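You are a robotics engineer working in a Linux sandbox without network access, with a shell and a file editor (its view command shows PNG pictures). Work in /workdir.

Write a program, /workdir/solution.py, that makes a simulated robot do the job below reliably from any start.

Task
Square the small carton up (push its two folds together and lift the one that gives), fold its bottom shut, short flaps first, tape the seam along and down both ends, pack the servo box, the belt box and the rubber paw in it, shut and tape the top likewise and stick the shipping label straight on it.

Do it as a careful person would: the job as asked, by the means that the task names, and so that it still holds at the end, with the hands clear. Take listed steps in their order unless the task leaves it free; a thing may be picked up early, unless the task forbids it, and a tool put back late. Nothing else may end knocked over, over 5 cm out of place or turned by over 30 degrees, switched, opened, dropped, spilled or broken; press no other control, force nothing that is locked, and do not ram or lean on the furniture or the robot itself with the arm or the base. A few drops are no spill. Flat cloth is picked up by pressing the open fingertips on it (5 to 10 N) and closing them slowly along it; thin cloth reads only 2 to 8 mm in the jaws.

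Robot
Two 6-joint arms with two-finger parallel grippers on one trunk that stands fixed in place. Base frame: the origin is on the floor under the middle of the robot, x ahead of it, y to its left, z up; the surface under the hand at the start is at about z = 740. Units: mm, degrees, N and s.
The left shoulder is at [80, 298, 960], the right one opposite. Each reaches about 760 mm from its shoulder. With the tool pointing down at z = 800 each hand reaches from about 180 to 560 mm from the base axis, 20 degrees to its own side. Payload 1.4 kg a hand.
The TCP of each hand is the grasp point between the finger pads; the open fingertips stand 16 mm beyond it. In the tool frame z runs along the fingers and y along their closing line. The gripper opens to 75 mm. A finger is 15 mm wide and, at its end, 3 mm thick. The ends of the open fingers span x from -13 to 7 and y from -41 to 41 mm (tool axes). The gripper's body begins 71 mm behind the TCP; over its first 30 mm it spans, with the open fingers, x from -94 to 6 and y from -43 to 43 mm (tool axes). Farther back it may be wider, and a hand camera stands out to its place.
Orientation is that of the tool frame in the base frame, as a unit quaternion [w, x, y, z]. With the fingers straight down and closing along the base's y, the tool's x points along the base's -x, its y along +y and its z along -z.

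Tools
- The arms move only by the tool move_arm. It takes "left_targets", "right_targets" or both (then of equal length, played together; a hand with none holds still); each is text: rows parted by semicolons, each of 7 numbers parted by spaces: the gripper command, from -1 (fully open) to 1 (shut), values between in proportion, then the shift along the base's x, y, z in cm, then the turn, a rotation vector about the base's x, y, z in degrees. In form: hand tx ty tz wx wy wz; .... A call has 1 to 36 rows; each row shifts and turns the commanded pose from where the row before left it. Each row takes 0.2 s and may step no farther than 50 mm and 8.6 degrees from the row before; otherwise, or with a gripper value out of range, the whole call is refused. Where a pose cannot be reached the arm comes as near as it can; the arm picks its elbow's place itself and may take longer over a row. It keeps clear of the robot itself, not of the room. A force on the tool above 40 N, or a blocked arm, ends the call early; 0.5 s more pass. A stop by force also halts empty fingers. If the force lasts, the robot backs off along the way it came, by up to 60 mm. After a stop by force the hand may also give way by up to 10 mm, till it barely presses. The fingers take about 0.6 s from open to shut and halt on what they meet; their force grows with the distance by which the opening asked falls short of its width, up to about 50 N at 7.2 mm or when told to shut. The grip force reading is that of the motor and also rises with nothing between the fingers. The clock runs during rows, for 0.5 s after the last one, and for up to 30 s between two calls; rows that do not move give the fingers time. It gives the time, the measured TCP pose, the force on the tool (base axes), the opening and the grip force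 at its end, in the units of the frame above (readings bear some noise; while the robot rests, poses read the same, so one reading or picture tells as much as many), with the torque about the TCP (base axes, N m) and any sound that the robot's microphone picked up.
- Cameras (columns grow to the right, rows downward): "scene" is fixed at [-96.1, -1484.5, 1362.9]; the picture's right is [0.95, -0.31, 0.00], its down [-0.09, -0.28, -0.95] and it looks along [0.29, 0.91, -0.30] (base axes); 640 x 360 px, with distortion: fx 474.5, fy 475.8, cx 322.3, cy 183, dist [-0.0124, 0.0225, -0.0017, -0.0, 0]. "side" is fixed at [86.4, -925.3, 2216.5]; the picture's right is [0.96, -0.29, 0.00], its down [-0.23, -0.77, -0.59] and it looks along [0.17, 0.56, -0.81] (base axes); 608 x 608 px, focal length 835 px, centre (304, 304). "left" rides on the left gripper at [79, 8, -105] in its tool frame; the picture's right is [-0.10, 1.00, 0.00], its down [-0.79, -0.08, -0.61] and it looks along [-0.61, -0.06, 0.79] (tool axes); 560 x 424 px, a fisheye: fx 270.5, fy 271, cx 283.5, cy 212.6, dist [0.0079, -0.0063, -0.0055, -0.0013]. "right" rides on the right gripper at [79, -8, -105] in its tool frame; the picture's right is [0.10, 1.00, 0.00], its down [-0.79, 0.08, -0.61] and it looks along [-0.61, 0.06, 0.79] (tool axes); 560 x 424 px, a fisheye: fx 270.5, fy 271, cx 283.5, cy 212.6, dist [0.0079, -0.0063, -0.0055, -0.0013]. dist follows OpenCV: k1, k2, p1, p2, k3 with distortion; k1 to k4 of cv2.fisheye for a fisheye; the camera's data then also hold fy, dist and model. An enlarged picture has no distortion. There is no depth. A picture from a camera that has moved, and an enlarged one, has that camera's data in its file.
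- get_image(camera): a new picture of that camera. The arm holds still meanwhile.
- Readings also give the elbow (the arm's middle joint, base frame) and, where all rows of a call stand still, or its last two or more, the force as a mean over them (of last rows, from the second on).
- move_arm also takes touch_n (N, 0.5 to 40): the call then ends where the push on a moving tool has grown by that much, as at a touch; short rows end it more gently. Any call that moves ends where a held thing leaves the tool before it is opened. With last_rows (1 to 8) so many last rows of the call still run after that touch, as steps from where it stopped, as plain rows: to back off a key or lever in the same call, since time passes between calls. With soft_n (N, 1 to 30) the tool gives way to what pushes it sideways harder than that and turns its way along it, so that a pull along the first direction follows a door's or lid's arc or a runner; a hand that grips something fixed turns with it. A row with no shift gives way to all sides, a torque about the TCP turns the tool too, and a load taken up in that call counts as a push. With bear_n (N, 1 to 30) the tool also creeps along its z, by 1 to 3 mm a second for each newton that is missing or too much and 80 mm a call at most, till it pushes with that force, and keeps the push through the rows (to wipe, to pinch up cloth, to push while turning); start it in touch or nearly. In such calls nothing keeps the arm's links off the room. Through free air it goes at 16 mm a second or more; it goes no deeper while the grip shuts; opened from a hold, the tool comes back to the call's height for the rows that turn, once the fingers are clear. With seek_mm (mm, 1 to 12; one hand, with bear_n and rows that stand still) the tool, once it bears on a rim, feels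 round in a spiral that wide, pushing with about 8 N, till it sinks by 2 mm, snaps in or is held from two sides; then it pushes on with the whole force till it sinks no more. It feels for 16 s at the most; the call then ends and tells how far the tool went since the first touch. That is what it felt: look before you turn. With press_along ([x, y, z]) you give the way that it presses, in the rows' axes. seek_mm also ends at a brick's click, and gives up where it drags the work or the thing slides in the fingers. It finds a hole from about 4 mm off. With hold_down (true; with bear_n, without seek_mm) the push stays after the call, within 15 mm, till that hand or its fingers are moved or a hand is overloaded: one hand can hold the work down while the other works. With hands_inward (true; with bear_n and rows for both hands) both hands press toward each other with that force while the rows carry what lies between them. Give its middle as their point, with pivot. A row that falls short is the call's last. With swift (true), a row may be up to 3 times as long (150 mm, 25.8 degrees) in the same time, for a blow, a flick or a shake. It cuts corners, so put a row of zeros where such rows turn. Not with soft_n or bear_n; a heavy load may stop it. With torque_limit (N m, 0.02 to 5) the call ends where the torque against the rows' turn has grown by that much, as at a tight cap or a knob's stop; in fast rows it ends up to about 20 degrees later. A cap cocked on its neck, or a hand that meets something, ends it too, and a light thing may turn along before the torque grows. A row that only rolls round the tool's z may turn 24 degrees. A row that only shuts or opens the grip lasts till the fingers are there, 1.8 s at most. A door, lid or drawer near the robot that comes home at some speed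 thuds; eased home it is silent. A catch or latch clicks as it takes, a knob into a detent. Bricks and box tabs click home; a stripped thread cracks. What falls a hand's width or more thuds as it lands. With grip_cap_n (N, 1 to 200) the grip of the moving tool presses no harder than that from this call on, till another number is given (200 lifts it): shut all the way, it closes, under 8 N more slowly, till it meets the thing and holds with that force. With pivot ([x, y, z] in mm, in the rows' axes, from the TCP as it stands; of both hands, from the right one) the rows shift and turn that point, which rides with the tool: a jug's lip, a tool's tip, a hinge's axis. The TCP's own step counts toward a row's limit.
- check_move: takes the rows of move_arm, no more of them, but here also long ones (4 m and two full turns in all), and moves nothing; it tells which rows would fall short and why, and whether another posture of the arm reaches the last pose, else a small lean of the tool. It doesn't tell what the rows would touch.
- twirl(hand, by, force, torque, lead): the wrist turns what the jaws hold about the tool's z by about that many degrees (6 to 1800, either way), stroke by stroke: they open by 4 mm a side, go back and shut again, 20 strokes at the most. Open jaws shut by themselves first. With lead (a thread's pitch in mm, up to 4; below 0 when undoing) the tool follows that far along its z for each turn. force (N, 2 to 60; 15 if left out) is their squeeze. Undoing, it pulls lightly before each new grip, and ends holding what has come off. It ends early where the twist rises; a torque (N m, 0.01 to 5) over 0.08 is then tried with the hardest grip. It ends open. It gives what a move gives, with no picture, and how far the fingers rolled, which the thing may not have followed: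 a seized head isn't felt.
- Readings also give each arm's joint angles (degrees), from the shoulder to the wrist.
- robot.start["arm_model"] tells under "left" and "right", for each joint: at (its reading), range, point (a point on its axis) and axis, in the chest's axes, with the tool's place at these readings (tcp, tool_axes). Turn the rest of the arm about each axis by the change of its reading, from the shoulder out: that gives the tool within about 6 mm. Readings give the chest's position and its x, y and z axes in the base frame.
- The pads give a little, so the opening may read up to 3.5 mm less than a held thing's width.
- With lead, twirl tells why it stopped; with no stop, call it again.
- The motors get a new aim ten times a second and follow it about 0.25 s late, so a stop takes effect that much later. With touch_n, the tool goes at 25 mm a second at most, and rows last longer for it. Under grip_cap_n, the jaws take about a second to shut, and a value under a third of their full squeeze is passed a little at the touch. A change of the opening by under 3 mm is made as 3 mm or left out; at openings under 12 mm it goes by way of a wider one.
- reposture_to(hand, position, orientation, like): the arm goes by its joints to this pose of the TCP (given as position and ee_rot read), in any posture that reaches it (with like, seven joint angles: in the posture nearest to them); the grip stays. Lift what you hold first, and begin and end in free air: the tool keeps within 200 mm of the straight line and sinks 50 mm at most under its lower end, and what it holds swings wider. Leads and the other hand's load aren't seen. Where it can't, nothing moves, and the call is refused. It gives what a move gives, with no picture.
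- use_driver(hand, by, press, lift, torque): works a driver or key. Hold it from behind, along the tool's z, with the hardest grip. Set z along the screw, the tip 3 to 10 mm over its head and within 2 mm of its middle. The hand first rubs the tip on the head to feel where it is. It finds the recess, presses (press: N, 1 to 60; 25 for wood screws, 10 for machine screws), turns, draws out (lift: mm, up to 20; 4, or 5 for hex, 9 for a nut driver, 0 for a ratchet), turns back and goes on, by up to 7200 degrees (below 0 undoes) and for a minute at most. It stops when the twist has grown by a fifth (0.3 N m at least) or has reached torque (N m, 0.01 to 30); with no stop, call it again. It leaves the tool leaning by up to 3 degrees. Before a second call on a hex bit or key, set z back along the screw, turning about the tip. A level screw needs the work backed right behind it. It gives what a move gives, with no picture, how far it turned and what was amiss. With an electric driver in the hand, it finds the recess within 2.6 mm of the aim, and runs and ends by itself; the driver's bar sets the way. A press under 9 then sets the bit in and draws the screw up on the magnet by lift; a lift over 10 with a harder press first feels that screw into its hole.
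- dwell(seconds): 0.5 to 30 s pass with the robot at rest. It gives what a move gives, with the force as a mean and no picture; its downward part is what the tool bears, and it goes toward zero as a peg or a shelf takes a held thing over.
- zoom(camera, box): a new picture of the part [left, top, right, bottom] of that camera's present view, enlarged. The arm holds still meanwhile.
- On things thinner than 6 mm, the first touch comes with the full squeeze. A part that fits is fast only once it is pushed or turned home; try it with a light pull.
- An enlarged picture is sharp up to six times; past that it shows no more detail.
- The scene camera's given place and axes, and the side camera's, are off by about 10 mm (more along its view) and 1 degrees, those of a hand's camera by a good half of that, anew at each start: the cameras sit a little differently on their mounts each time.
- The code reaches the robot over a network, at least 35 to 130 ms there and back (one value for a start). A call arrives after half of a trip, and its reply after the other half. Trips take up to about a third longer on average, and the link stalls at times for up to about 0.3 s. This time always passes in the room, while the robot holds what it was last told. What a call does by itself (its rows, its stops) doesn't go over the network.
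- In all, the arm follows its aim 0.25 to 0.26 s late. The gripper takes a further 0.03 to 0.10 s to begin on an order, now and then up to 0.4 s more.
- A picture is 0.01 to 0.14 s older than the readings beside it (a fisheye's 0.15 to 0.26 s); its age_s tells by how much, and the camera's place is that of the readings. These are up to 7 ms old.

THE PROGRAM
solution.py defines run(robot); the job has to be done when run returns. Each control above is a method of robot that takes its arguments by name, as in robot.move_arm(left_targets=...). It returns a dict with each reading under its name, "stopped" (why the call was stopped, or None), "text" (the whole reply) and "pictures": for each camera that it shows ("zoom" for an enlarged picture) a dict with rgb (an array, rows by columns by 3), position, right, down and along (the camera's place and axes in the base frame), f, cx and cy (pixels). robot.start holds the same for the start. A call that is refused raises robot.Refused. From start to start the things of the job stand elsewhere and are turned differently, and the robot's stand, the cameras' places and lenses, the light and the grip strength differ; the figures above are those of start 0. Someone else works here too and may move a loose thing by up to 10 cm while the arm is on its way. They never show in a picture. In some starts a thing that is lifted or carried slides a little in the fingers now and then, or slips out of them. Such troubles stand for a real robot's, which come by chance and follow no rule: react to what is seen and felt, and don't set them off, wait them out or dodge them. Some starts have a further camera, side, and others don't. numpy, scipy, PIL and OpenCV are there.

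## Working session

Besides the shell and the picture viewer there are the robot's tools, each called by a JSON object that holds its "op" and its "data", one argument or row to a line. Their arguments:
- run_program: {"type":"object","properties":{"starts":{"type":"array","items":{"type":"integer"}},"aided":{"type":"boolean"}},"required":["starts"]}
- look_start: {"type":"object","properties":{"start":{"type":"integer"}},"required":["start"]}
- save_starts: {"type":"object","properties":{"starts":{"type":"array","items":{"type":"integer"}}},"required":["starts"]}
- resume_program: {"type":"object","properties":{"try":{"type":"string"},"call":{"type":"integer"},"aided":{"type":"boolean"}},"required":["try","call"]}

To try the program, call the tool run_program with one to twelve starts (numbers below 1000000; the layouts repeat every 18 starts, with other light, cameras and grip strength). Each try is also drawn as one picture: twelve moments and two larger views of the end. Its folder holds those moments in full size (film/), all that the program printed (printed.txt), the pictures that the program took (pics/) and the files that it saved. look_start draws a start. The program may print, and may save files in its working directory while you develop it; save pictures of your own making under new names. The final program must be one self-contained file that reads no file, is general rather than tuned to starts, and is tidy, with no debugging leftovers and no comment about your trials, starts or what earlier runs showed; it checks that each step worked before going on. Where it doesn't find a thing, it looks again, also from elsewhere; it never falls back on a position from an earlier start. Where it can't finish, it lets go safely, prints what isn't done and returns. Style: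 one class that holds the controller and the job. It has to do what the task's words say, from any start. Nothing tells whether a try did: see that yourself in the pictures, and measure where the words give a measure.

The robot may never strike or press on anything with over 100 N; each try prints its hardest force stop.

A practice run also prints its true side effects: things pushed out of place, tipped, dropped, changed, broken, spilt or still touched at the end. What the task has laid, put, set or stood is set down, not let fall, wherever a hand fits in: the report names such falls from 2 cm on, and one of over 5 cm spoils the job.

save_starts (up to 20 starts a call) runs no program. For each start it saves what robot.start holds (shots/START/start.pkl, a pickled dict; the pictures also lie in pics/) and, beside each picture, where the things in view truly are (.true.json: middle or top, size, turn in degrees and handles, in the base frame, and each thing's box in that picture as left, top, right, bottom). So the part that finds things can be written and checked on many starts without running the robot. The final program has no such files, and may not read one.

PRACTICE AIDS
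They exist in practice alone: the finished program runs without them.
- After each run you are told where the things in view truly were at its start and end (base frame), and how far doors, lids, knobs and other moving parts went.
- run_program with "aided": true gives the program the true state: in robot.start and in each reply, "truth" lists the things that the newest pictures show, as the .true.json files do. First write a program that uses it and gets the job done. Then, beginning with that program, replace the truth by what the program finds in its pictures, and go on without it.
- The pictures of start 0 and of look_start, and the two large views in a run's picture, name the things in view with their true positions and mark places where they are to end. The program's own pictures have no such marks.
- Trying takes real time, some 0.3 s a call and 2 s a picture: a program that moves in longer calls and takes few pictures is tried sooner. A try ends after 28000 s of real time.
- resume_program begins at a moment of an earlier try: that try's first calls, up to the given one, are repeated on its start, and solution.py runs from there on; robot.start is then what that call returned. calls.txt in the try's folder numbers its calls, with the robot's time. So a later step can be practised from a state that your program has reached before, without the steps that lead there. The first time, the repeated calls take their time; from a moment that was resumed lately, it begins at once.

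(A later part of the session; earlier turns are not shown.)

```bash
cd /workdir; cat src/d_arm.py
```

```text
class Packer:
    """The controller of both arms, what it sees, and the job."""

    def __init__(self, robot):
        self.robot = robot
        self.reading = robot.start
        self.random = np.random.default_rng(0)
        self.errors = {hand: np.zeros(12) for hand in HANDS}    # of six joint readings, camera place and camera turn
        self.mount = {}    # each hand camera's pose on its tool, as told
        self.wood = {}    # the table's tint in each hand camera
        self.order = {hand: self.read_pose(hand) for hand in HANDS}    # the commanded poses, in the robot's own terms
        self.lag = {hand: np.zeros(6) for hand in HANDS}    # what has to be added to an aim for the hand to get there
        self.opening = {hand: OPEN for hand in HANDS}
        self.load = {hand: () for hand in HANDS}    # spheres that cover what a hand holds
        self.busy = {hand: False for hand in HANDS}    # whether a hand presses on something or holds it
        self.heard = ''
        self.floor = TABLE + 130    # free travel stays above this height
        self.edge_room = self.free_room = None    # maps of the distance to the table's edge and to the things on it
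        self.leaflet = self.gun = None
        self.carton = self.last_seen = None    # the carton as it should now be, and as it was last seen
        self.bench = self.dock = None    # where the carton is folded and taped, and where it is packed
        self.park = self.gun_home = None    # where the gun lies ready, and where it belongs
        self.held = {}    # the width of what a hand carries, and how to lay that down should the job break off
        self.sights = {}    # where the small things were last seen

    # ------------------------------------------------------------------------------------------------ the arms

    def read_pose(self, hand):
        w, x, y, z = self.reading[f'{hand}_ee_rot']
        return Pose(vec(*self.reading[f'{hand}_position']), Rotation.from_quat([x, y, z, w]).as_matrix())

    def width(self, hand):
        return self.reading[f'{hand}_width']

    def true_pose(self, hand, read):
        return shifted(hand, read, lambda *arm: self.errors[hand][:6] + droop(*arm))

    def as_read(self, hand, true):
        return shifted(hand, true, lambda *arm: -self.errors[hand][:6] - droop(*arm))

    def pose(self, hand):
        return self.true_pose(hand, self.read_pose(hand))

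    def joints(self, hand):
        return inverse(hand, self.order[hand])[0]

    def command(self, hand, aim):
        """The pose to order for an aim. Where the arm falls short, the tool leans outward about its tip."""
        lag = self.lag[hand]
        outward = (aim.p - SHOULDER[hand]) * (X + Y)
        for lean in range(0, 41, 2):
            R = spin(np.cross(outward, Z), lean) @ turned(lag[3:]) @ aim.R
            pose = Pose(aim.p + lag[:3] - R @ aim.tip, R)
            if inverse(hand, pose)[1] > -3:
                pose = self.as_read(hand, loaded(hand, pose, aim.p, aim.force, aim.moment))
                if inverse(hand, pose)[1] > 2:
                    return pose
        raise RuntimeError(f'the {hand} hand cannot reach {aim.p.round()}')

    def play(self, paths, step=35, swing=7, rest=0, **options):
        """Move the hands together through lists of commanded poses, in rows of at most `step` mm and `swing` degrees."""
        rows = {hand: [] for hand in paths}
        for poses in zip(*paths.values()):
            legs = {hand: np.r_[pose.p - self.order[hand].p, rotvec(pose.R @ self.order[hand].R.T)]
                    for hand, pose in zip(paths, poses)}
            count = 1 + int(max(max(norm(leg[:3]) / step, norm(leg[3:]) / swing) for leg in legs.values()))
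            for hand, pose in zip(paths, poses):
                rows[hand] += [legs[hand] / count * (0.1, 0.1, 0.1, 1, 1, 1)] * count
                self.order[hand] = pose
        texts = {hand: [' '.join(f'{value:.4f}' for value in (1 - 2 * self.opening[hand] / OPEN, *row))
                        for row in rows[hand] + [np.zeros(6)] * rest] for hand in paths}
        self.heard = ''
        for first in range(0, max(map(len, texts.values())), 36):
            targets = {f'{hand}_targets': '; '.join(text[first:first + 36]) for hand, text in texts.items()}
            self.reading = self.robot.move_arm(**targets, **options)
            self.heard += str(self.reading.get('heard') or '')
            trouble = self.reading['stopped'] or 'out of reach' * ('out of reach' in self.reading['text'])
            for hand, (width, _) in list(self.held.items()):
                if self.width(hand) < width - 8 or f'({hand} hand): the held thing left' in trouble:
                    self.carries(hand, ())
                    trouble = f'the {hand} hand has lost what it held'
            if trouble:
                self.order.update({hand: self.read_pose(hand) for hand in paths})
                raise RuntimeError(f'a move ended early: {trouble}')

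    def carries(self, hand, spheres, put_back=None):
        """Note the spheres that cover what a hand now holds, if anything, and how to lay it down."""
        self.load[hand] = spheres
        self.held.pop(hand, None)
        if put_back:
            self.held[hand] = self.width(hand), put_back

    def drive(self, step=12, swing=5, gain=0.5, turn_gain=0.0, **aims):
        """Move hands in straight lines to an aim or through a list of aims, and learn how far they lag behind."""
        aims = {hand: aim if isinstance(aim, list) else [aim] for hand, aim in aims.items()}
        self.play({hand: [self.command(hand, aim) for aim in path] for hand, path in aims.items()}, step, swing)
        misses = {}
        for hand, path in aims.items():
            aim, pose = path[-1], self.pose(hand)
            self.busy[hand] = aim.force.any() or len(self.load[hand]) > 0
            misses[hand] = aim.p - at(pose, *aim.tip)
            self.lag[hand] = self.lag[hand] + np.r_[gain * (misses[hand] - aim.gives * (misses[hand] @ aim.gives)),
                                                    turn_gain * rotvec(aim.R @ pose.R.T)]
            self.lag[hand] = np.clip(self.lag[hand], -vec(25, 25, 25, 8, 8, 8), vec(25, 25, 25, 8, 8, 8))
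        return misses

    def settle(self, within=2.0, step=15, turn_gain=0.0, **aims):
        """Drive to aims in free air, and again until the hands are there."""
        for _ in range(4):
            if max(map(norm, self.drive(step, gain=0.8, turn_gain=turn_gain, **aims).values())) < within:
                return

    def grip(self, hand, opening, **options):
        self.opening[hand] = opening
        self.play({hand: [self.order[hand]]}, **options)
        return self.width(hand)

    def wait(self, seconds):
        self.reading = self.robot.dwell(seconds=seconds)

    def room(self, hand, q):
        """How much room postures have, beyond a margin, to the table's things, the robot, the leaflet and the carton."""
        centres, radii = self.spheres(hand, q)
        other, other_radii = self.spheres(OTHER[hand], inverse(OTHER[hand], self.read_pose(OTHER[hand]))[0])
        apart = (cdist(centres.reshape(-1, 3), other) - other_radii).min(-1).reshape(centres.shape[:-1])
        boxes = [TRUNK_BEAM] + [box for box in (self.leaflet, self.carton and carton_box(self.carton)) if box]
        return stack((centres[..., 2] - radii).min(-1) - self.floor, (apart - radii).min(-1) - 45,
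                     *[box_gap(box, centres, radii) - 25 for box in boxes])

    def spheres(self, hand, q):
        return arm_spheres(hand, q + self.errors[hand][:6], self.opening[hand], self.load[hand])

    def route(self, hand, goal):
        """Joint angles along a short free way to the posture `goal`, or None. Near its ends it may have less room."""
        start = self.joints(hand)
        lever = vec(6, 6, 5, 3, 3, 2)
        noise = self.random.normal(size=(400, 2, 6)) * np.linspace(0.3, 1.6, 400)[:, None, None] * (12, 12, 14, 18, 14, 14)
        vias = np.array([0.8 * start + 0.2 * goal, 0.2 * start + 0.8 * goal]) + noise - vec(0, 8, 3, -6, 0, 0)
        vias[::3] = (start + goal) / 2 + 1.5 * noise[::3, :1] - vec(0, 10, 3, -6, 0, 0)
        ways = [np.vstack([start, via, goal]) for via in np.clip(vias, JOINT_RANGE[:, 0] + 6, JOINT_RANGE[:, 1] - 6)]
        ways.sort(key=lambda corners: norm(np.diff(corners, axis=0) * lever).sum())
        for corners in [np.array([start, goal])] + ways:
            marks = np.r_[0, np.cumsum(norm(np.diff(corners, axis=0) * lever) + 1e-6)]
            gone = np.linspace(0, marks[-1], int(marks[-1] / 20) + 2)
            q = stack(*[np.interp(gone, marks, angles) for angles in corners.T])
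            room = self.room(hand, q)
            least = np.minimum(room[0] + 0.1 * gone[:, None], room[-1] + 0.1 * gone[::-1, None])
            if (room > np.minimum(least, 0) - 3).all() and np.allclose(inverse(hand, forward(hand, q)[0])[0], q):
                return q
        return None

    def travel(self, **goals):
        """Bring hands through free air, one after the other, to aims or to joint angles. An idle hand makes way."""
        idle = {hand for hand in HANDS if not self.busy[hand]}
        for hand, goal in goals.items():
            idle.discard(hand)
            self.lag[hand] = np.zeros(6)
            q = inverse(hand, self.command(hand, goal))[0] if isinstance(goal, Aim) else goal
            may_yield = idle and q is not HOME
            path = None if may_yield and self.room(hand, q)[1] < 0 else self.route(hand, q)
            if path is None and may_yield:
                self.travel(**{OTHER[hand]: HOME})
                path = self.route(hand, q)
            if path is None:
                raise RuntimeError(f'the {hand} hand finds no free way')
            self.play({hand: [Pose(p, R) for p, R in zip(*forward(hand, path[1:])[0])]}, rest=2)

    # --------------------------------------------------------------------------------------------- the cameras

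    def camera_pose(self, view):
        tool, errors, mount = self.true_pose(view.hand, view.tool), self.errors[view.hand], self.mount[view.hand]
        return Pose(at(tool, *mount.p + errors[6:9]), tool.R @ turned(errors[9:]) @ mount.R)

    def picture(self, hand, show_load=False):
        """A view from a hand's camera, with the mask of the pixels that the robot does not cover."""
        shot = self.robot.get_image(camera=hand)['pictures'][hand]
        tool = self.read_pose(hand)
        self.mount.setdefault(hand, Pose(local(tool, shot['position']), tool.R.T @ axes(shot['along'], shot['right'])))
        view = SimpleNamespace(hand=hand, rgb=shot['rgb'], tint=tint_of(shot['rgb']), tool=tool, dist=shot['dist'],
                               focal=vec(shot['f'], shot['fy']), centre=vec(shot['cx'], shot['cy']))
        view.p, view.R = self.camera_pose(view)
        view.clear = cv2.circle(np.zeros(view.rgb.shape[:2], np.uint8), view.centre.astype(int), 272, 255, -1)
        for arm in HANDS:
            centres, radii = arm_spheres(arm, inverse(arm, self.pose(arm))[0], self.width(arm),
                                         () if show_load else self.load[arm])
            for centre, radius in zip(local(view, centres), radii):
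                if centre[2] > 0.3 * norm(centre) > 0.4 * radius:
                    cv2.circle(view.clear, pixels(view, centre).astype(int),
                               int(view.focal[0] * np.arcsin(radius / norm(centre))) + 8, 0, -1)
        return view

    def face(self, hand, target, bearing, elevation=55, distance=380):
        """Turn a hand's camera on a point from about the given bearing, elevation and distance, as the arm can manage."""
        self.opening[hand] = SHUT
        stray = self.random.normal(size=(3000, 3)) * np.linspace(0.3, 2, 3000)[:, None]
        eyes = target + (distance + 30 * stray[:, :1]) * mix(heading(bearing + 15 * stray[:, 1]), Z,
                                                            np.minimum(elevation + 8 * stray[:, 2], 88))
        R = axes(target - eyes, heading(self.random.uniform(0, 360, 3000))) @ axes(GAZE, X).T
        q, margin = inverse(hand, Pose(eyes - R @ CAMERA, R))
        cost = dot(stray, stray) + norm(q - self.joints(hand)) / 40
        q = q[np.argsort(np.where(margin > 8, cost, np.inf))[:min(300, (margin > 8).sum())]]
        free = q[self.room(hand, q).min(-1) > 5] if len(q) else q
        if not len(free):
            raise RuntimeError(f'the {hand} camera finds no place to look from')
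        self.travel(**{hand: free[0]})

    def look(self, hand, *where):
        self.face(hand, *where)
        return self.picture(hand)

    def calibrate(self, views):
        """Adjust views, features and the arms' errors until they agree. Returns the well-placed features."""
        tracks = feature_tracks(views)
        count, size = len(tracks), 6 * len(views)
        view_of, uv = map(np.array, zip(*[sight for track in tracks for sight in track]))
        point_of = np.repeat(np.arange(count), [len(track) for track in tracks])
        rays = np.array([bearings(views[i], pixel) for i, pixel in zip(view_of, uv)])
        lens = views[0]
        for turn, scale in enumerate([15] * 3 + [6] * 3 + [2.5] * 3 + [1] * 9):
            eyes, R = np.array([view.p for view in views])[view_of], np.array([view.R for view in views])[view_of]
            if turn in (0, 3, 6, 9):
                points, good = triangulate(eyes, (R @ rays[..., None])[..., 0], point_of, count)
            seen = points[point_of] - eyes
            inside = (seen[:, None] @ R)[:, 0]
            error = pixels(lens, inside) - pixels(lens, rays)
            by_point = stack(*[pixels(lens, inside + 1e-3 * e) - pixels(lens, inside) for e in (X, Y, Z)]) \
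                @ R.transpose(0, 2, 1) * 1e3
            by_view = np.concatenate([-by_point, np.cross(by_point, seen[:, None])], -1)
            weight = (good[point_of] / (1 + dot(error, error) / scale ** 2) / max(0.4, scale / 3) ** 2)[:, None, None]
            point_t, view_t = weight * by_point.transpose(0, 2, 1), weight * by_view.transpose(0, 2, 1)
            firmness = sum_by(point_of, point_t @ by_point, count) * (1 + 1e-4 * np.eye(3)) + 1e-7 * np.eye(3)
            point_pull = sum_by(point_of, point_t @ error[..., None], count)[..., 0]
            if turn == 12:
                sure = good & (np.linalg.inv(firmness)[:, 2, 2] < 2.25)
                levels = TABLE + np.arange(-12, 12, 0.25)
                level = levels[np.exp(-0.5 * ((points[sure, 2:] - levels) / 1.5) ** 2).sum(0).argmax()]
                on_top = sure & (np.abs(points[:, 2] - level) < 3)
            if turn >= 12:
                firmness[on_top, 2, 2] += 0.25
                point_pull[on_top, 2] += 0.25 * (points[on_top, 2] - TABLE)
            spread = np.linalg.inv(firmness)
            link = np.zeros((count, len(views), 6, 3))
            link[point_of, view_of] = view_t @ by_point
            link = link.reshape(count, size, 3)
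            matrix, pull = self.arm_terms(views)
            matrix[:size, :size] += block_diag(*sum_by(view_of, view_t @ by_view, len(views))) \
                - np.tensordot(link @ spread, link, ((0, 2), (0, 2)))
            pull[:size] += sum_by(view_of, view_t @ error[..., None], len(views)).ravel() \
                - (link @ spread @ point_pull[..., None]).sum(0)[:, 0]
            change = -np.linalg.solve(matrix, pull)
            points = points - (spread @ (point_pull + change[:size] @ link)[..., None])[..., 0]
            for view, step in zip(views, change[:size].reshape(-1, 6)):
                view.p, view.R = view.p + step[:3], turned(np.degrees(step[3:])) @ view.R
            for hand, step in zip(HANDS, change[size:].reshape(2, 12)):
                self.errors[hand] = self.errors[hand] + step
        if (np.bincount(view_of, good[point_of] & (norm(error) < 1), len(views)) > 20).mean() < 0.6:
            raise RuntimeError('the survey shows too little to calibrate the arms')
        return points[good & (np.trace(spread, axis1=1, axis2=2) < 9)]

    def arm_terms(self, views):
        """Normal equations that tie each view to its arm, and keep the arms' errors small."""
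        size = 6 * len(views)
        prior = np.tile(np.repeat([1.5, 1.5, 5, 0.35], 3) ** -2.0, 2)
        slack = np.repeat([0.6, np.radians(0.09)], 3) ** -2.0
        matrix = np.diag(np.r_[np.zeros(size), prior])
        pull = np.r_[np.zeros(size), prior * np.concatenate([self.errors[hand] for hand in HANDS])]
        for i, view in enumerate(views):
            expected = self.camera_pose(view)
            tool, places, directions = forward(view.hand, inverse(view.hand, view.tool)[0])
            by_joints = np.radians(np.vstack([np.cross(directions, expected.p - places).T, directions.T]))
            slope = np.zeros((6, size + 24))
            slope[:, 6 * i:6 * i + 6] = np.eye(6)
            first = size + 12 * HANDS.index(view.hand)
            slope[:, first:first + 12] = -np.hstack([by_joints, block_diag(tool.R, np.radians(tool.R))])
            matrix += slope.T * slack @ slope
            pull += slope.T * slack @ np.r_[view.p - expected.p, np.radians(rotvec(view.R @ expected.R.T))]
        return matrix, pull
```

```bash
cd /workdir; cat src/e_see.py
```

```text
    def climb(self, score, guess, spread, rounds, first=100):
        """Search around a guess for the numbers with the best score, narrowing in on the best of each round."""
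        scatter = np.diag(np.square(spread))
        for size in [first] + [100] * (rounds - 1):
            tries = self.random.multivariate_normal(guess, scatter, size, check_valid='ignore')
            best = tries[np.argsort(-score(tries))[:12]]
            if size > 100:
                guess, scatter = best[0], scatter * (30 / size) ** (2 / 3)
                continue
            scatter = 0.55 * scatter + 0.45 * (best - guess).T @ (best - guess) / len(best)
            guess = best.mean(0)
        return guess

    def colours(self, views, test):
        return [cv2.GaussianBlur(np.where(view.clear > 0, test(view.tint - self.wood[view.hand]), 0).astype(np.float32),
                                 (0, 0), 2) for view in views]

    def rough_fit(self, views, shape, test, guess, spread):
        """Where a shape lies on its colour, and how well from -1 to 1."""
        score = colour_score(views, self.colours(views, test), shape, guess)
        found = self.climb(score, guess, spread, 12, first=3000)
        return found, score(found[None])[0]

    def fine_fit(self, views, shape, guess, spread):
        """Where, near a guess, a shape's edges lie on the views' edges, and how well from 0 to 1."""
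        found, spread = guess, np.array(spread, float)
        for blur, share in ((4, 1), (2, 0.4), (1, 0.15)):
            score = edge_score(views, blurred_edges(views, blur), shape, found)[0]
            found = self.climb(lambda tries: np.log(score(tries) + 1e-6)
                               - 0.003 * np.square((tries - guess) / (spread + 1e-6)).sum(-1), found, share * spread, 8)
        return found, score(found[None])[0]

    def table_tints(self, views):
        """Learn the table's tint in each camera, and return the table top as all views agree on it."""
        cells = stack(MAP_X[:, None], MAP_Y, TABLE)
        layers = []
        for hand in HANDS:
            seen = []
            for view in (view for view in views if view.hand == hand):
                uv = project(view, cells)
                steep = (sample(view.clear, uv) == 255) & (unit(view.p - cells)[..., 2] > 0.4)
                seen.append(np.ma.array(sample(view.tint, uv), mask=np.repeat(~steep[..., None], 3, -1)))
            tints = np.ma.median(np.ma.array(seen), 0)[:, :, 1:].compressed().reshape(-1, 2)
            warm = tints[tints.sum(1) > np.percentile(tints.sum(1), 40)]
            self.wood[hand] = np.r_[0, np.median(warm, 0)]
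            for _ in range(8):
                self.wood[hand][1:] = tints[norm(tints - self.wood[hand][1:]) < 0.05].mean(0)
            layers += [layer - self.wood[hand] for layer in seen]
        return np.ma.median(np.ma.array(layers), 0).filled(-1)


    def map_table(self, tints):
        """From the table's tints, map how far each place is from its near and right edges and from what stands on it."""
        cells = stack(MAP_X[:, None], MAP_Y, TABLE)
        bare = (norm(tints[..., 1:]) < 0.09) | (looks_card(tints) > 0) & (tints[..., 1] > -0.5)

        def inside(corner, points):
            return local(on_table(*corner), points)[..., :2].min(-1)

        def cover(corners):
            return np.array([(np.clip(inside(corner, cells[::2, ::2]), -5, 5) * (bare[::2, ::2] - 0.4)).sum() for corner in corners])
        self.edge_room = inside(self.climb(cover, vec(270, -650, 0), [60, 80, 4], 10), cells).astype(np.float32)
        gun = cdist(cells.reshape(-1, 3), at(on_table(*self.gun), *GUN_SPHERES[:, :2].T, 0)) < GUN_SPHERES[:, 3] + 45
        things = (self.edge_room > 15) & ~bare & ~gun.any(1).reshape(bare.shape)
        things = cv2.morphologyEx(things.astype(np.uint8), cv2.MORPH_OPEN, np.ones((3, 3)))
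        self.free_room = distances(1 - things) - distances(things)

    def find_leaflet(self, points):
        """The leaflet that leans behind the work, as a box: the plane on which most of the raised features lie."""
        points = points[(points[:, 2] > TABLE + 35) & (points[:, 2] < TABLE + 280) & (np.abs(points[:, 0] - 750) < 250)]
        turns = grid(np.arange(-40, 41), np.arange(25, 48))
        normals = mix(-heading(turns[:, 0]), Z, turns[:, 1])
        depths = np.sort(normals @ points.T, axis=1)
        counts = np.array([np.searchsorted(row, row + 6) - np.arange(len(row)) for row in depths])
        best, first = np.unravel_index(counts.argmax(), counts.shape)
        R = axes(normals[best], Y)
        on_it = (points @ R)[np.abs(points @ normals[best] - depths[best, first] - 3) < 4]
        low, high = np.percentile(on_it[:, 0], (3, 97))
        return Box(R @ vec((low + high) / 2, np.median(on_it[:, 1]), np.median(on_it[:, 2]) - 50), R,
                   vec((high - low) / 2 + 70, 230, 50))

    def scan_flaps(self, views, shape, numbers, expected):
        """Try each flap at every angle. A flap that the views say little about stays as expected."""
        maps = blurred_edges(views, 1.5)

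        def evidence(guess):
            score, count = edge_score(views, maps, shape, guess)
            return count * (score(guess[None])[0] - 0.13) - np.minimum(np.abs(guess[4:] - expected) / 6, 3).sum()
        for flap in LONG + SHORT:
            tries = np.tile(numbers, (29, 1))
            tries[1:, 4 + flap] = np.arange(-25, 111, 5)
            numbers = max(tries, key=evidence)
        return numbers

    def fit_parts(self, views, carton):
        """The carton as it fits best near a guess, and its score, which is low if any one view disagrees."""
        shape, guess, opened = carton_shape(carton), carton_numbers(carton), carton.wall > 5
        spread = [12, 12, 5, 1.5 if carton.shut or carton.taped else 5 * opened] + [5 * (opened and not carton.taped)] * 4
        for _ in range(3):
            found, score = self.fine_fit(views, shape, guess, spread)
            guess = found if carton.lying or carton.taped else self.scan_flaps(views, shape, found, carton.flaps)
            if np.abs(guess - found).max() < 8:
                break
        each = [edge_score([view], blurred_edges([view], 1), shape, found) for view in views]
        return (Carton(*found[:4], found[4:], *carton[5:]),
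                min([score] + [1.5 * own(found[None])[0] for own, count in each if count > 60]))

    def search_carton(self, views, brown, carton):
        """The carton at the best place far around a guess."""
        shape, guess = carton_shape(carton), carton_numbers(carton)
        edges, colour = edge_score(views, blurred_edges(views, 5), shape, guess)[0], colour_score(views, brown, shape, guess)
        tries = guess + self.random.normal(size=(16, 500, 8)) * np.r_[60, 60, 24, np.zeros(5)]
        scores = np.concatenate([edges(batch) * np.maximum(colour(batch), 0) ** 2 for batch in tries])
        seeds = []
        for seed in np.concatenate(tries)[np.argsort(-scores)[:200]]:
            if all(norm((seed - other)[:3] / (26, 26, 13)) > 1 for other in seeds):
                seeds.append(seed)
        best = max((self.fine_fit(views, shape, seed, [12, 12, 5] + [0] * 5) for seed in seeds[:7]), key=lambda fit: fit[1])[0]
        return Carton(*best[:3], *carton[3:])

    def fit_carton(self, views, search=True):
        """Fit the carton to views: as expected, else far around that, else as it was last seen. Returns the score."""
        brown = self.colours(views, looks_brown)
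        for view, image in zip(views, brown):
            view.edges = [edges * cv2.dilate(np.float32(image > 0), np.ones((7, 7))) for edges in edge_maps(view)]
        found, score = self.fit_parts(views, self.carton)
        for guess in (self.carton, self.last_seen or self.carton):
            if search and score < 0.23:
                other, other_score = self.fit_parts(views, self.search_carton(views, brown, guess))
                found, score = (other, other_score) if other_score > 1.15 * score else (found, score)
        if score > SURE:
            self.carton = self.last_seen = found
        return score

    def see_carton(self, bearings=(132, -132), elevation=55):
        """Look at the carton with the free hands, and from other sides if that leaves doubt. Returns the views."""
        box, hands = carton_box(self.carton), [hand for hand in HANDS if not self.busy[hand]]
        for swing, distance in ((0, 380), (30, 420), (-25, 440), (10, 400)):
            for hand in hands:
                self.face(hand, at(box, 0, 0, 0.4 * box.half[2]), bearings[HANDS.index(hand)] + SIDE[hand] * swing,
                          elevation, distance)
            views = [self.picture(hand) for hand in hands]
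            if self.fit_carton(views) > SURE:
                return views
        raise RuntimeError('the carton is not to be seen')

    def see_tape(self):
        """Look at both ends of the shut carton, and note whether tape runs along the seam and down the end walls."""
        yaw, shown = self.carton.yaw, []
        for swing in (20, 0, 35):
            self.carton = self.carton._replace(flaps=np.full(4, 90.0), taped=True)
            views = self.see_carton((yaw + 180, yaw - swing), 48)
            shown += [tape_shown(view, self.carton) for view in views]
            self.carton = self.carton._replace(taped=bool((np.max(shown, 0) > 0).all()))
            if self.carton.taped:
                return
        self.see_carton()

    def spot(self, view, thing, base, near, within):
        """Note where a view shows a thing that lies at this height near a point, and tell whether it does."""
        length, width, height = thing.size
        best = 1.2
        for size in [thing.size] + [(length, height, width)] * (thing.corners is block_corners and height > 0):
            fits = blobs_like(view, thing, size, base, view.tint - self.wood[view.hand])
            quality = np.maximum(1 - fits[:, 3] / 3.5, 0) * (norm(fits[:, :2] - near[:2]) < within)
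            votes = ((cdist(fits[:, :2], fits[:, :2]) < 8) @ quality + quality) * (1 if size == thing.size else 0.7)
            if votes.max() > best:
                best, (x, y, yaw, _) = votes.max(), fits[votes.argmax()]
                self.sights[thing.name] = Sight(vec(x, y, base), spin(Z, yaw), size)
        return best > 1.2

    def see_thing(self, thing, base, places):
        """Look for a thing where it should be, and then at the given places."""
        known = [self.sights[thing.name].p] if thing.name in self.sights else []
        for number, place in enumerate(2 * known + places):
            place = np.r_[place[:2], base]
            if self.spot(self.look('left', place, 150 + 70 * (number % 2), 80, 350), thing, base, place, 200):
                return
        raise RuntimeError(f'the {thing.name} is not to be seen')

    def fit_gun(self, views, spread):
        """Fit the gun to views, and tell whether it is there."""
        rough, red = self.rough_fit(views, standing(blocks(*GUN_RED)), looks_red, np.r_[self.gun, 0], spread + [0])
        found, score = self.fine_fit(views, standing(GUN), rough, [8, 8, 4, 0])
        if red > 0 and score > 0.15:
            self.gun = found[:3]
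        return red > 0 and score > 0.15

    def see_gun(self):
        views = []
        for bearing in (180, 100, -110):
            views.append(self.look('right', at(on_table(*self.gun), 0, 0, 30), bearing, 72, 330))
            if self.fit_gun(views, [60, 60, 25]):
                return
        raise RuntimeError('the tape gun is not to be seen')

    def gun_in_hand(self, held):
        """Where the gun really sits in the jaws, from the hand's own camera."""
        view, tool, hub = self.picture('right', show_load=True), self.pose('right'), at(held, *HUB + 26 * Z)

        def slipped(guess):
            R = spin(Y, guess[..., 2])
            return Pose(hub + stack(guess[..., 0], 0, guess[..., 1]) + R @ (held.p - hub), R @ held.R)

        def shape(guess):
            pose = slipped(guess)
            return placed(GUN, tool.p + pose.p @ tool.R.T, tool.R @ pose.R)
        found, score = max((self.fine_fit([view], shape, seed, [7, 7, 1.5]) for seed in grid((-10, 5), (0, 15, 30), 0)),
                           key=lambda fit: fit[1])
        if score < 0.3 or norm(found[:2]) > 20:
            raise RuntimeError('the tape gun has slid in the jaws')
        return slipped(found)
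```

```bash
cd /workdir; sed -n 1,400p src/f_job.py
```

```text
    # ------------------------------------------------------------------------------------- the survey and the plan

    def survey(self):
        """Calibrate the arms, map the table, find the carton and the gun, and choose where to work."""
        self.opening = {hand: SHUT for hand in HANDS}
        self.travel(left=HOME, right=HOME)
        views = []
        for hand in HANDS:
            for q in SURVEY_JOINTS:
                self.travel(**{hand: q})
                views.append(self.picture(hand))
            self.travel(**{hand: HOME})
        self.take_stock(views, self.calibrate(views))
        self.see_gun()
        self.see_carton()

    def take_stock(self, views, points):
        tints = self.table_tints(views)
        self.leaflet = self.find_leaflet(points)
        self.gun = self.rough_fit(views, standing(blocks(*GUN_RED)), looks_red, vec(450, -450, 0, 0), [90, 130, 30, 0])[0][:3]
        self.map_table(tints)
        card = looks_card(tints).astype(np.float32) * (self.free_room > 0) * (self.edge_room > 0)
        sheet = grid(np.linspace(-175, 175, 15), np.linspace(-114, 114, 11), 0)
        x, y, yaw = self.climb(lambda places: on_map(card, spread_over(places, sheet)).mean(-1),
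                               vec(450, -120, -90), [70, 110, 60], 15, first=3000)
        fits = [self.fine_fit(views, carton_shape(FLAT), np.r_[x, y, yaw + half_turn, FLAT.wall, FLAT.flaps],
                              [8, 8, 3] + [0] * 5) for half_turn in (0, 180)]
        x, y, yaw = max(fits, key=lambda fit: fit[1])[0][:3]
        self.carton = FLAT._replace(x=x, y=y, yaw=wrap(yaw + 80) - 80)
        self.floor = TABLE + 90
        places = grid(np.arange(405, 475, 5), np.arange(-120, -30, 5))
        shortfall = np.maximum(175 - on_map(self.free_room, places), 0) + np.maximum(135 - on_map(self.edge_room, places), 0)
        self.bench = places[np.argmin(4 * shortfall + norm(places - (425, -70)))]
        places = grid(np.arange(370, 475, 5), np.arange(-120, -30, 5))
        shortfall = np.maximum(148 - on_map(self.free_room, places), 0) + np.maximum(90 - on_map(self.edge_room, places), 0)
        self.dock = places[np.argmin(4 * shortfall + norm(places - (385, -50)))]

    def sheet_room(self, places):
        """How much room the flat carton has at rows of x, y and yaw, before it meets a thing or tips off the table."""
        return np.minimum(on_map(self.free_room, spread_over(places, SHEET_RIM)).min(-1), on_map(self.edge_room, places) - 105)

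    def sheet_cost(self, places):
        """How badly rows of x, y and yaw suit the flat carton for being squared up."""
        ledge, fold, tube = np.moveaxis(spread_over(places, vec([-70, -122, 0], [-185, -60, 0], [-75, 0, 0])), -2, 0)
        return norm(tube[..., :2] - self.bench - (0, 30)) + 3 * np.abs(places[..., 2] + 78) \
            + 6 * np.maximum(22 - self.sheet_room(places), 0) + 6 * np.maximum(20 - on_map(self.edge_room, ledge), 0) \
            + 2 * np.maximum(70 - on_map(self.free_room, fold), 0) + 2 * np.maximum(295 - ledge[..., 0], 0)

    def sheet_way(self):
        """Rows of x, y and yaw along which the flat carton can slide to where it is squared up."""
        places = grid(self.bench[0] + np.arange(-20, 70, 5), self.bench[1] + np.arange(-110, 20, 5), np.arange(-90, -69, 2))
        start, goal = vec(*self.carton[:3]), places[self.sheet_cost(places).argmin()]
        shares = grid(np.linspace(0, 1, 5), np.arange(-80, 81, 10), np.arange(-80, 81, 10))
        vias = start + shares[:, :1] * (goal - start) + stack(shares[:, 1], shares[:, 2], 0)
        gone = np.linspace(0, 1, 13)[1:, None]
        ways = np.concatenate([start + gone * (vias - start)[:, None], vias[:, None] + gone * (goal - vias)[:, None]], 1)
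        length = norm((vias - start) * (1, 1, 3)) + norm((goal - vias) * (1, 1, 3))
        return ways[np.argmin(length + 3 * np.maximum(18 - self.sheet_room(ways), 0).sum(-1) + norm(shares[:, 1:]) / 10)]

    def parking_place(self):
        """Where the gun can lie clear of the work, turned so that the hand can take it with the grip for taping."""
        places = grid(np.arange(320, 480, 10), np.arange(-600, -400, 10), np.arange(10, 70, 5))
        spheres = spread_over(places, GUN_SPHERES[:, :3] * (1, 1, 0))
        swept = spread_over(self.sheet_way()[::-4], SHEET_RIM).reshape(-1, 3)
        from_sheet = (cdist(spheres.reshape(-1, 3), swept).min(-1).reshape(len(places), -1) - GUN_SPHERES[:, 3]).min(-1)
        from_things = (on_map(self.free_room, spheres) - GUN_SPHERES[:, 3]).min(-1)
        margins = [(from_sheet - 50) / 30, (from_things - 15) / 20, (on_map(self.edge_room, spheres[:, 3]) - 45) / 20]
        for held, height in ((TAPE_GRIP, 0), (TAPE_GRIP, 110), (CARRY_GRIP, 0), (CARRY_GRIP, 110)):
            grip = spread_over(places, local(held, ZERO)[None] + height * Z)[:, 0]
            margins.append((inverse('right', Pose(grip, spin(Z, places[:, 2]) @ held.R.T))[1] - 4) / 6)
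        return places[np.argmax(np.min(margins, 0) + 0.02 * np.minimum(margins, 3).sum(0))]

    # ----------------------------------------------------------------------------------------------- going on safely

    def withdraw(self, *hands, back=35, up=45):
        """Draw hands back along their fingers, and then up."""
        poses = {hand: self.pose(hand) for hand in hands}
        self.lag.update({hand: np.zeros(6) for hand in hands})
        self.drive(15, gain=0, **{hand: [Aim(at(pose, 0, 0, 16 - back) + height * Z, pose.R) for height in (8, up)]
                                  for hand, pose in poses.items()})

    def release(self, hand):
        self.carries(hand, ())
        self.busy[hand], self.order[hand] = False, self.read_pose(hand)
        self.grip(hand, min(self.width(hand) + 16, OPEN), grip_cap_n=200)
        if self.room(hand, self.joints(hand))[[0, -1]].min() < 0:
            self.withdraw(hand, up=70)

    def let_go(self):
        """After trouble: free the hands. What one of them carries is laid down, or else kept in it."""
        for hand in sorted(HANDS, key=lambda hand: hand in self.held):
            for _ in range(3):
                try:
                    self.held[hand][1]() if hand in self.held else self.release(hand)
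                    break
                except (RuntimeError, self.robot.Refused) as trouble:
                    print(f'while letting go: {trouble}')

    def insist(self, done, act, look=None, tries=3):
        """Act and look again until the work is done."""
        for _ in range(tries):
            if done():
                return
            try:
                act()
            except (RuntimeError, self.robot.Refused) as trouble:
                print(f'{trouble}; looking again')
                self.let_go()
                if self.held:
                    raise
            (look or self.see_carton)()
        if not done():
            raise RuntimeError(f'{tries} tries did not do it')

    # ------------------------------------------------------------------------------------------------ the tape gun

    def gun_aim(self, held, pose, point=GUN_CENTRE, force=ZERO, borne=1.0, gives=ZERO):
        """The aim that holds the gun turned as the pose, with its `point` at the pose's place, and bears its weight."""
        weight = borne * GUN_WEIGHT * Z
        return Aim(pose.p, pose.R @ held.R.T, at(held, *point), force + weight,
                   np.cross(pose.R @ (GUN_CENTRE - point), weight) / 1000, gives)

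    def gun_at(self, held, place, height, borne=1.0):
        frame, grip = on_table(*place), local(held, ZERO)
        return self.gun_aim(held, Pose(at(frame, *grip) + height * Z, frame.R), grip, borne=borne)

    def take_gun(self, held):
        """Grip the gun's handle, after a last look from close by."""
        for _ in range(4):
            expected = self.gun
            self.opening['right'] = 62
            self.travel(right=self.gun_at(held, self.gun, 110, 0))
            if not self.fit_gun([self.picture('right')], [15, 15, 6]) or norm(self.gun - expected) > 15:
                self.see_gun()
                continue
            self.settle(turn_gain=0.7, right=self.gun_at(held, self.gun, 42, 0))
            self.settle(step=10, right=self.gun_at(held, self.gun, 0, 0))
            if 17 < self.grip('right', SHUT) < 27:
                self.carries('right', np.c_[at(held, *GUN_SPHERES[:, :3].T), GUN_SPHERES[:, 3]],
                             lambda: self.bring_gun_back(held))
                return
            self.grip('right', OPEN)
            self.withdraw('right', up=80)
            self.see_gun()
        raise RuntimeError('the tape gun cannot be gripped')

    def lay_gun(self, held, place):
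        """Lower the gun, which is held over its place, till the table bears it, and let go of it."""
        self.drive(7, gain=0, right=[self.gun_at(held, place, 4), self.gun_at(held, place, 0, 0)])
        self.carries('right', ())
        self.gun = place
        self.grip('right', OPEN)
        self.drive(20, gain=0, right=self.gun_at(held, place, 110, 0))

    def bring_gun_back(self, held):
        self.travel(right=self.gun_at(held, self.gun, 120))
        self.settle(3, turn_gain=0.7, right=self.gun_at(held, self.gun, 70))
        self.lay_gun(held, self.gun)

    def shift_gun(self, place):
        """Carry the gun, just clear of the table, to a place. Returns the place where it lay."""
        self.take_gun(CARRY_GRIP)
        start = self.gun
        self.drive(8, gain=0, right=[self.gun_at(CARRY_GRIP, start + share * (place - start), height)
                                     for share, height in ((0, 4), (0, 18), (0.33, 18), (0.67, 18), (1, 18))])
        self.lay_gun(CARRY_GRIP, place)
        return start

    def gun_is_at(self, place, within):
        return norm(self.gun[:2] - place[:2]) < within and abs(wrap(self.gun[2] - place[2])) < within / 3

    def park_gun(self):
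        def park():
            start = self.shift_gun(self.park)
            self.gun_home = start if self.gun_home is None else self.gun_home
        self.park = self.parking_place() if self.park is None else self.park
        self.insist(lambda: self.gun_is_at(self.park, 18), park, self.see_gun)

    def return_gun(self):
        if self.gun_home is not None:
            self.insist(lambda: self.gun_is_at(self.gun_home, 24), lambda: self.shift_gun(self.gun_home), self.see_gun)

    # -------------------------------------------------------------------------------------------- the flat carton

    def drag_sheet(self):
        """Slide the flat carton, or turn it by up to 60 degrees, under the fingertips of both hands."""
        start, way_there = vec(*self.carton[:3]), self.sheet_way()
        places = np.vstack([start, way_there[np.abs(way_there[:, 2] - start[2]) < 60][::-2][::-1]])
        half_way = (start[2] + places[-1, 2]) / 2

        def aim(hand, place, height):
            frame = on_table(place[0], place[1], place[2] - half_way)
            return Aim(at(frame, 0, -SIDE[hand] * 100, height), frame.R @ axes(mix(-Z, X, 25), -X))

        def dragging(hand):
            aims = [aim(hand, place, 8) for place in places]
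            pulls = unit(np.diff([step.p for step in aims], axis=0))
            return [step._replace(force=3.6 * pull - 5 * Z) for step, pull in zip(aims, [ZERO, *pulls])]
        self.opening = {hand: OPEN for hand in HANDS}
        self.travel(**{hand: aim(hand, start, 100) for hand in HANDS})
        self.settle(3, turn_gain=0.7, **{hand: aim(hand, start, 26) for hand in HANDS})
        self.drive(7, 3, gain=0, **{hand: dragging(hand) for hand in HANDS})
        self.withdraw(*HANDS, back=0, up=90)
        self.carton = self.carton._replace(x=places[-1, 0], y=places[-1, 1], yaw=places[-1, 2])

    def lay_out(self):
        self.insist(lambda: self.sheet_cost(vec(*self.carton[:3])) < self.sheet_cost(self.sheet_way()[-1]) + 40,
                    self.drag_sheet, tries=6)

    def open_sheet(self, ledge_height):
        """Hold the lower sheet by the strip that the upper one leaves free, push the other fold in and lift it over."""
        carton = self.carton
        front = on_table(*at(carton_frame(carton), -WIDTH / 2 * cosd(carton.wall), 0, 0)[:2], carton.yaw)
        holding, lifting = front.R @ axes(vec(0.24, 0.53, -1), -X), front.R @ axes(mix(-Z, -X, 30), -Y)
        low_finger = TIP - 39 * np.sign(lifting[2, 1]) * Y

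        def lift(x, z, force=ZERO):
            return Aim(at(front, x, -25, z), lifting, low_finger, front.R @ force)

        def swing(first, last, push):
            radii = {angle: np.interp(angle, (10, 60), (150, 138)) for angle in np.linspace(first, last, 2 + abs(last - first) // 5)}
            self.drive(gain=0, right=[lift(108 + radius * cosd(angle), radius * sind(angle) - 3 * cosd(angle),
                                           vec(-push * max(0, 1 - angle / 60), 0, cosd(angle)))
                                      for angle, radius in radii.items()])

        def expect(wall):
            x, y, _ = at(front, WIDTH / 2 * cosd(wall), 0, 0)
            self.carton = carton._replace(x=x, y=y, wall=wall)
        self.opening = {'left': SHUT, 'right': OPEN}
        self.travel(left=Aim(at(front, 5, -150, 100), holding), right=lift(280, 100))
        self.settle(1.5, left=Aim(at(front, 5, -140, ledge_height + 3), holding), right=lift(276, 6))
        for y in np.linspace(-136, -113, 7):
            self.drive(gain=0.8, left=Aim(at(front, 5, y, ledge_height), holding, gives=front.R[:, 1]))
        self.drive(4, gain=0, left=Aim(at(front, 5, -113, 3), holding, force=way(front, 0, 1, -8)))
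        self.drive(4, gain=0, right=[lift(274, 1), lift(258, 1, -3 * X)])
        swing(2, 35, 3)
        expect(35)
        if self.fit_carton([self.picture('left')], search=False) > SURE and self.carton.wall > 24:
            swing(35, 155, 2)
            self.wait(3)
            swing(155, 65, 0)
            expect(88)
        else:
            swing(35, 2, 0)
            expect(FLAT.wall)
        self.drive(15, gain=0, left=[Aim(at(front, 5, y, z), holding) for y, z in ((-116, 16), (-140, 45), (-150, 110))],
                   right=[lift(250, z) for z in ((115, 125, 140) if self.carton.wall > 45 else (20, 60, 110))])

    def square_up(self):
        heights = iter((7, 9.5, 4.5, 7, 11, 6))
        self.insist(lambda: self.carton.wall > 84, lambda: self.open_sheet(next(heights)), tries=6)

    # ----------------------------------------------------------------------------------------- handling the carton

    def clasp(self, course, swing, outcome):
        """Squeeze the carton's end walls between one pad of each hand, and take that line through rows of x, y, z and yaw."""
        def aims(x, y, z, yaw, gap=0, squeeze=0):
            frame, result = Pose(vec(x, y, z), spin(Z, yaw)), {}
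            for hand in HANDS:
                inward = way(frame, -SIDE[hand], 0, 0)
                R = frame.R @ spin(X, 10 if hand == 'left' else swing) @ axes(mix(-Z, -SIDE[hand] * X, 32), -Y)
                result[hand] = Aim(frame.p - (LENGTH / 2 + CARD + gap) * inward, R,
                                   TIP - OPEN / 2 * np.sign(R[:, 1] @ inward) * Y, squeeze * (inward + 0.14 * Z),
                                   gives=inward * bool(squeeze))
            return result
        box = carton_box(self.carton)
        above = vec(0, 0, max(55, box.p[2] + box.half[2] + 15 - course[0][2]), 0)
        self.opening = {hand: OPEN for hand in HANDS}
        self.travel(**aims(*course[0] + above, 20))
        self.drive(gain=0.7, **aims(*course[0], 15))
        self.drive(**aims(*course[0], 6))
        self.drive(5, **aims(*course[0], 0, 5))
        self.carton = outcome
        for row in course[1:]:
            self.drive(**aims(*row, 0, 5))
        self.lag = {hand: lag / 3 for hand, lag in self.lag.items()}
        self.drive(gain=0.7, **aims(*course[-1], 16))
        self.drive(20, gain=0, **aims(*course[-1] + above, 25))

    def shift_carton(self, start, goal):
        """Clasp the carton along the line at x, y, z and yaw, and carry it just clear of the table to x, y and yaw."""
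        change = np.insert(goal, 2, start[2]) - start
        self.clasp([start + share * change + (0, 0, lift, 0)
                    for share, lift in ((0, 0), (0, 9), (0.35, 9), (0.7, 9), (1, 9), (1, 0))],
                   30, Carton(*goal, *self.carton[3:]))

    def swing_tube(self):
        """Turn the lying tube on the bench, so that the right hand has room to reach into it."""
        carton = self.carton
        line = at(carton_frame(carton), (WIDTH / 2 - 17) * cosd(carton.wall), 0, WIDTH * sind(carton.wall) - 10)
        self.shift_carton(np.r_[line, carton.yaw], np.r_[self.bench + (-5, 5), -48])

    def carry(self, lean, course):
        """Pinch the short flap at +x and take the carton through rows of x, y, yaw, roll and lift, to stand at the last."""
        carton, shear = self.carton, spin(Z, self.carton.wall - 90)
        reach = 74 if carton.lying else 62
        point = (LENGTH + CARD) / 2 * X + shear @ vec(-reach * sind(carton.flaps[1]), -22, HINGES[1] + reach)

        def aim(x, y, yaw, roll, lift, back=0, lean=lean):
            height = middle_height(carton) * cosd(roll) + (WIDTH / 2 + CARD) * sind(roll)
            body = Pose(vec(x, y, TABLE + height + lift), spin(Z, yaw) @ spin(X, roll))
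            return Aim(at(body, *point), body.R @ shear @ axes(mix(-Z, -Y, lean), -Y), back * Z)
        start = (*carton[:3], 90 * carton.lying)
        self.opening['right'] = 40
        self.travel(right=aim(*start, 70 * carton.lying, 55))
        self.settle(turn_gain=0.7, right=aim(*start, 0, 45))
        self.settle(3, 12, right=aim(*start, 0))
        pinched = 1.2 < self.grip('right', SHUT) < 6
        if pinched:
            start = course[-1][:4]
            self.carton = Carton(*start[:3], *carton[3:5], False, carton.shut)
            self.drive(gain=0, right=[aim(*row) for row in course])
            self.drive(5, gain=0, right=aim(*start, 1))
        self.grip('right', 30)
        self.drive(15, gain=0, right=aim(*start, 1, 55, min(lean, 5) if pinched else lean))

    def stand_up(self):
        """Roll the lying carton up, so that the end to be worked on is on top."""
        def roll():
            start, goal = vec(*self.carton[:3]), np.r_[self.bench - (8, 12), PACK_YAW if self.carton.shut else -150]
            self.carry(32, [(*start + share * (goal - start), angle, lift)
                            for share, angle, lift in ((0.06, 75, 10), (0.45, 45, 22), (0.75, 20, 22), (1, 0, 16))])
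        self.insist(lambda: not self.carton.lying, lambda: self.swing_tube() if self.carton.yaw < -60 else roll(), tries=5)

    def turn_to(self, place, yaw, within):
        """Bring the standing carton to a place and a heading: by a short flap while that stands up, else clasped."""
        def turn():
            start, goal = vec(*self.carton[:3]), np.r_[place, yaw - (self.carton.wall - 90) / 2]
            if self.carton.flaps[1] < 20:
                self.carry(-15, [(*start + share * (goal - start), 0, 10) for share in (0, 0.25, 0.5, 0.75, 1)])
            else:
                self.shift_carton(np.insert(start, 2, TABLE + top_of(self.carton) - 22), goal)

        def is_there():
            return norm(place - self.carton[:2]) < 3.5 * within and abs(yaw - yaw_of(square_frame(self.carton))) < within
        self.insist(is_there, turn)

    def tip_over(self):
        """Tip the carton on to a long wall, sliding it back on its edge to make room."""
        self.turn_to(self.bench, WORK_YAW - 6, 6)
        frame, height = square_frame(self.carton), top_of(self.carton)
        slides = grid(np.arange(-20, 51, 10), np.arange(-200, -129, 10), 0)
        far_end = grid(np.linspace(-115, 115, 7), (130 + height, 155 + height), 0)
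        room = on_map(self.free_room, at(frame, *np.moveaxis(slides[:, None] + far_end, -1, 0))).min(-1)
        off_table = np.maximum(15 - on_map(self.edge_room, at(frame, *(slides + (-60, 77, 0)).T)), 0)
        too_near = np.maximum(240 - at(frame, *(slides + (-113, 8, 0)).T)[:, 0], 0)
        slide = slides[np.argmin(np.maximum(20 - room, 0) + off_table + 3 * too_near + norm(slides + 150 * Y) / 8)]
        x, y, _ = at(frame, *slide + (77 + middle_height(self.carton)) * Y)
        self.clasp([np.r_[at(frame, *vec(0, 77, up) + share * slide + spin(X, -angle) @ vec(0, -134, height - 17)), yaw_of(frame)]
                    for angle, share, up in ((0, 0, 0), (10, 0, 0), (15, 0.5, 0), (21, 1, 0), (30, 1, -3), (42, 1, -3),
                                             (55, 1, -3), (70, 1, -3), (82, 1, 0), (90, 1, 0))],
                   42, Carton(x, y, yaw_of(frame), 180 - self.carton.wall, np.zeros(4), True, True))

    # ----------------------------------------------------------------------------------------------------- folding

    def flap_aims(self, flaps, angles, radii=56, pushes=0, sinks=2, ups=0):
        """Aims for the shut fingertips of both hands on opposite flaps; they push inward, or outward if pushes < 0."""
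        aims, frame = {}, square_frame(self.carton)
        for hand, (flap, angle, radius, push, sink, up) in zip(HANDS, np.broadcast(flaps, angles, radii, pushes, sinks, ups)):
            hinge = crease(self.carton, flap)
            inward = hinge.R[:, 0]
            if flaps == SHORT:
                side, lean = frame.R[:, 1], np.interp(angle, (0, 100), (15, 6))
                out, aside = np.interp(angle, (0, 80, 120, 150, 175), (11, 16, 11, 2, -7)), 1.3 * lean - 42
            else:
                side, lean, aside = frame.R[:, 0], 35 if hand == 'left' else -10, 0
                out = np.interp(angle, (-10, 0, 80), (0, 0, 12) if hand == 'left' else (8, 20, 30))
            normal = mix(inward, -Z, angle)
            point = hinge.p + radius * mix(Z, inward, angle) - sink * normal + aside * side + (1 + up) * Z
            R = jaw_axes(np.tan(np.radians(out)) * inward + np.tan(np.radians(lean)) * side - Z, inward, -side)
            aims[hand] = Aim(point, R, force=push * normal)
        return aims

    def bend(self, flaps, angles, radii, pushes, sinks=2):
        """Push two flaps to angles, and harder while a hand falls short."""
        aims = self.flap_aims(flaps, angles, radii, pushes, sinks)
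        for _ in range(3):
            if max(miss @ unit(aims[hand].force) for hand, miss in self.drive(**aims).items()) < 5:
                return

    def leave_flaps(self, flaps, angles, radii, rest):
        """Let flaps spring back through the angles, take the hands away, and expect the flaps to rest at `rest`."""
        for angle in angles:
            self.lag = {hand: lag / 2 for hand, lag in self.lag.items()}
            self.drive(gain=0, **self.flap_aims(flaps, angle, radii, sinks=12))
        self.drive(15, gain=0, **self.flap_aims(flaps, angles[-1], radii, sinks=25, ups=100 - np.array(radii)))
        folds = self.carton.flaps.copy()
        folds[list(flaps)] = rest
        self.carton = self.carton._replace(flaps=folds)

    def spread(self):
        """Bend the long flaps outward, so that the short ones pass between them."""
        self.opening = {hand: SHUT for hand in HANDS}
        self.travel(**self.flap_aims(LONG, 26, 46, sinks=-5, ups=55))
        for angle, push in ((26, 0), (5, 0), (-10, -5), (-20, -6.5), (-28, -6.5)):
            self.bend(LONG, angle, 46, push, -5)
        self.drive(gain=0, **self.flap_aims(LONG, 8, 46, sinks=-5))
        self.drive(15, gain=0, **self.flap_aims(LONG, 8, 46, sinks=-5, ups=60))
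        self.carton = self.carton._replace(flaps=np.r_[self.carton.flaps[:2], -5, -5])
```

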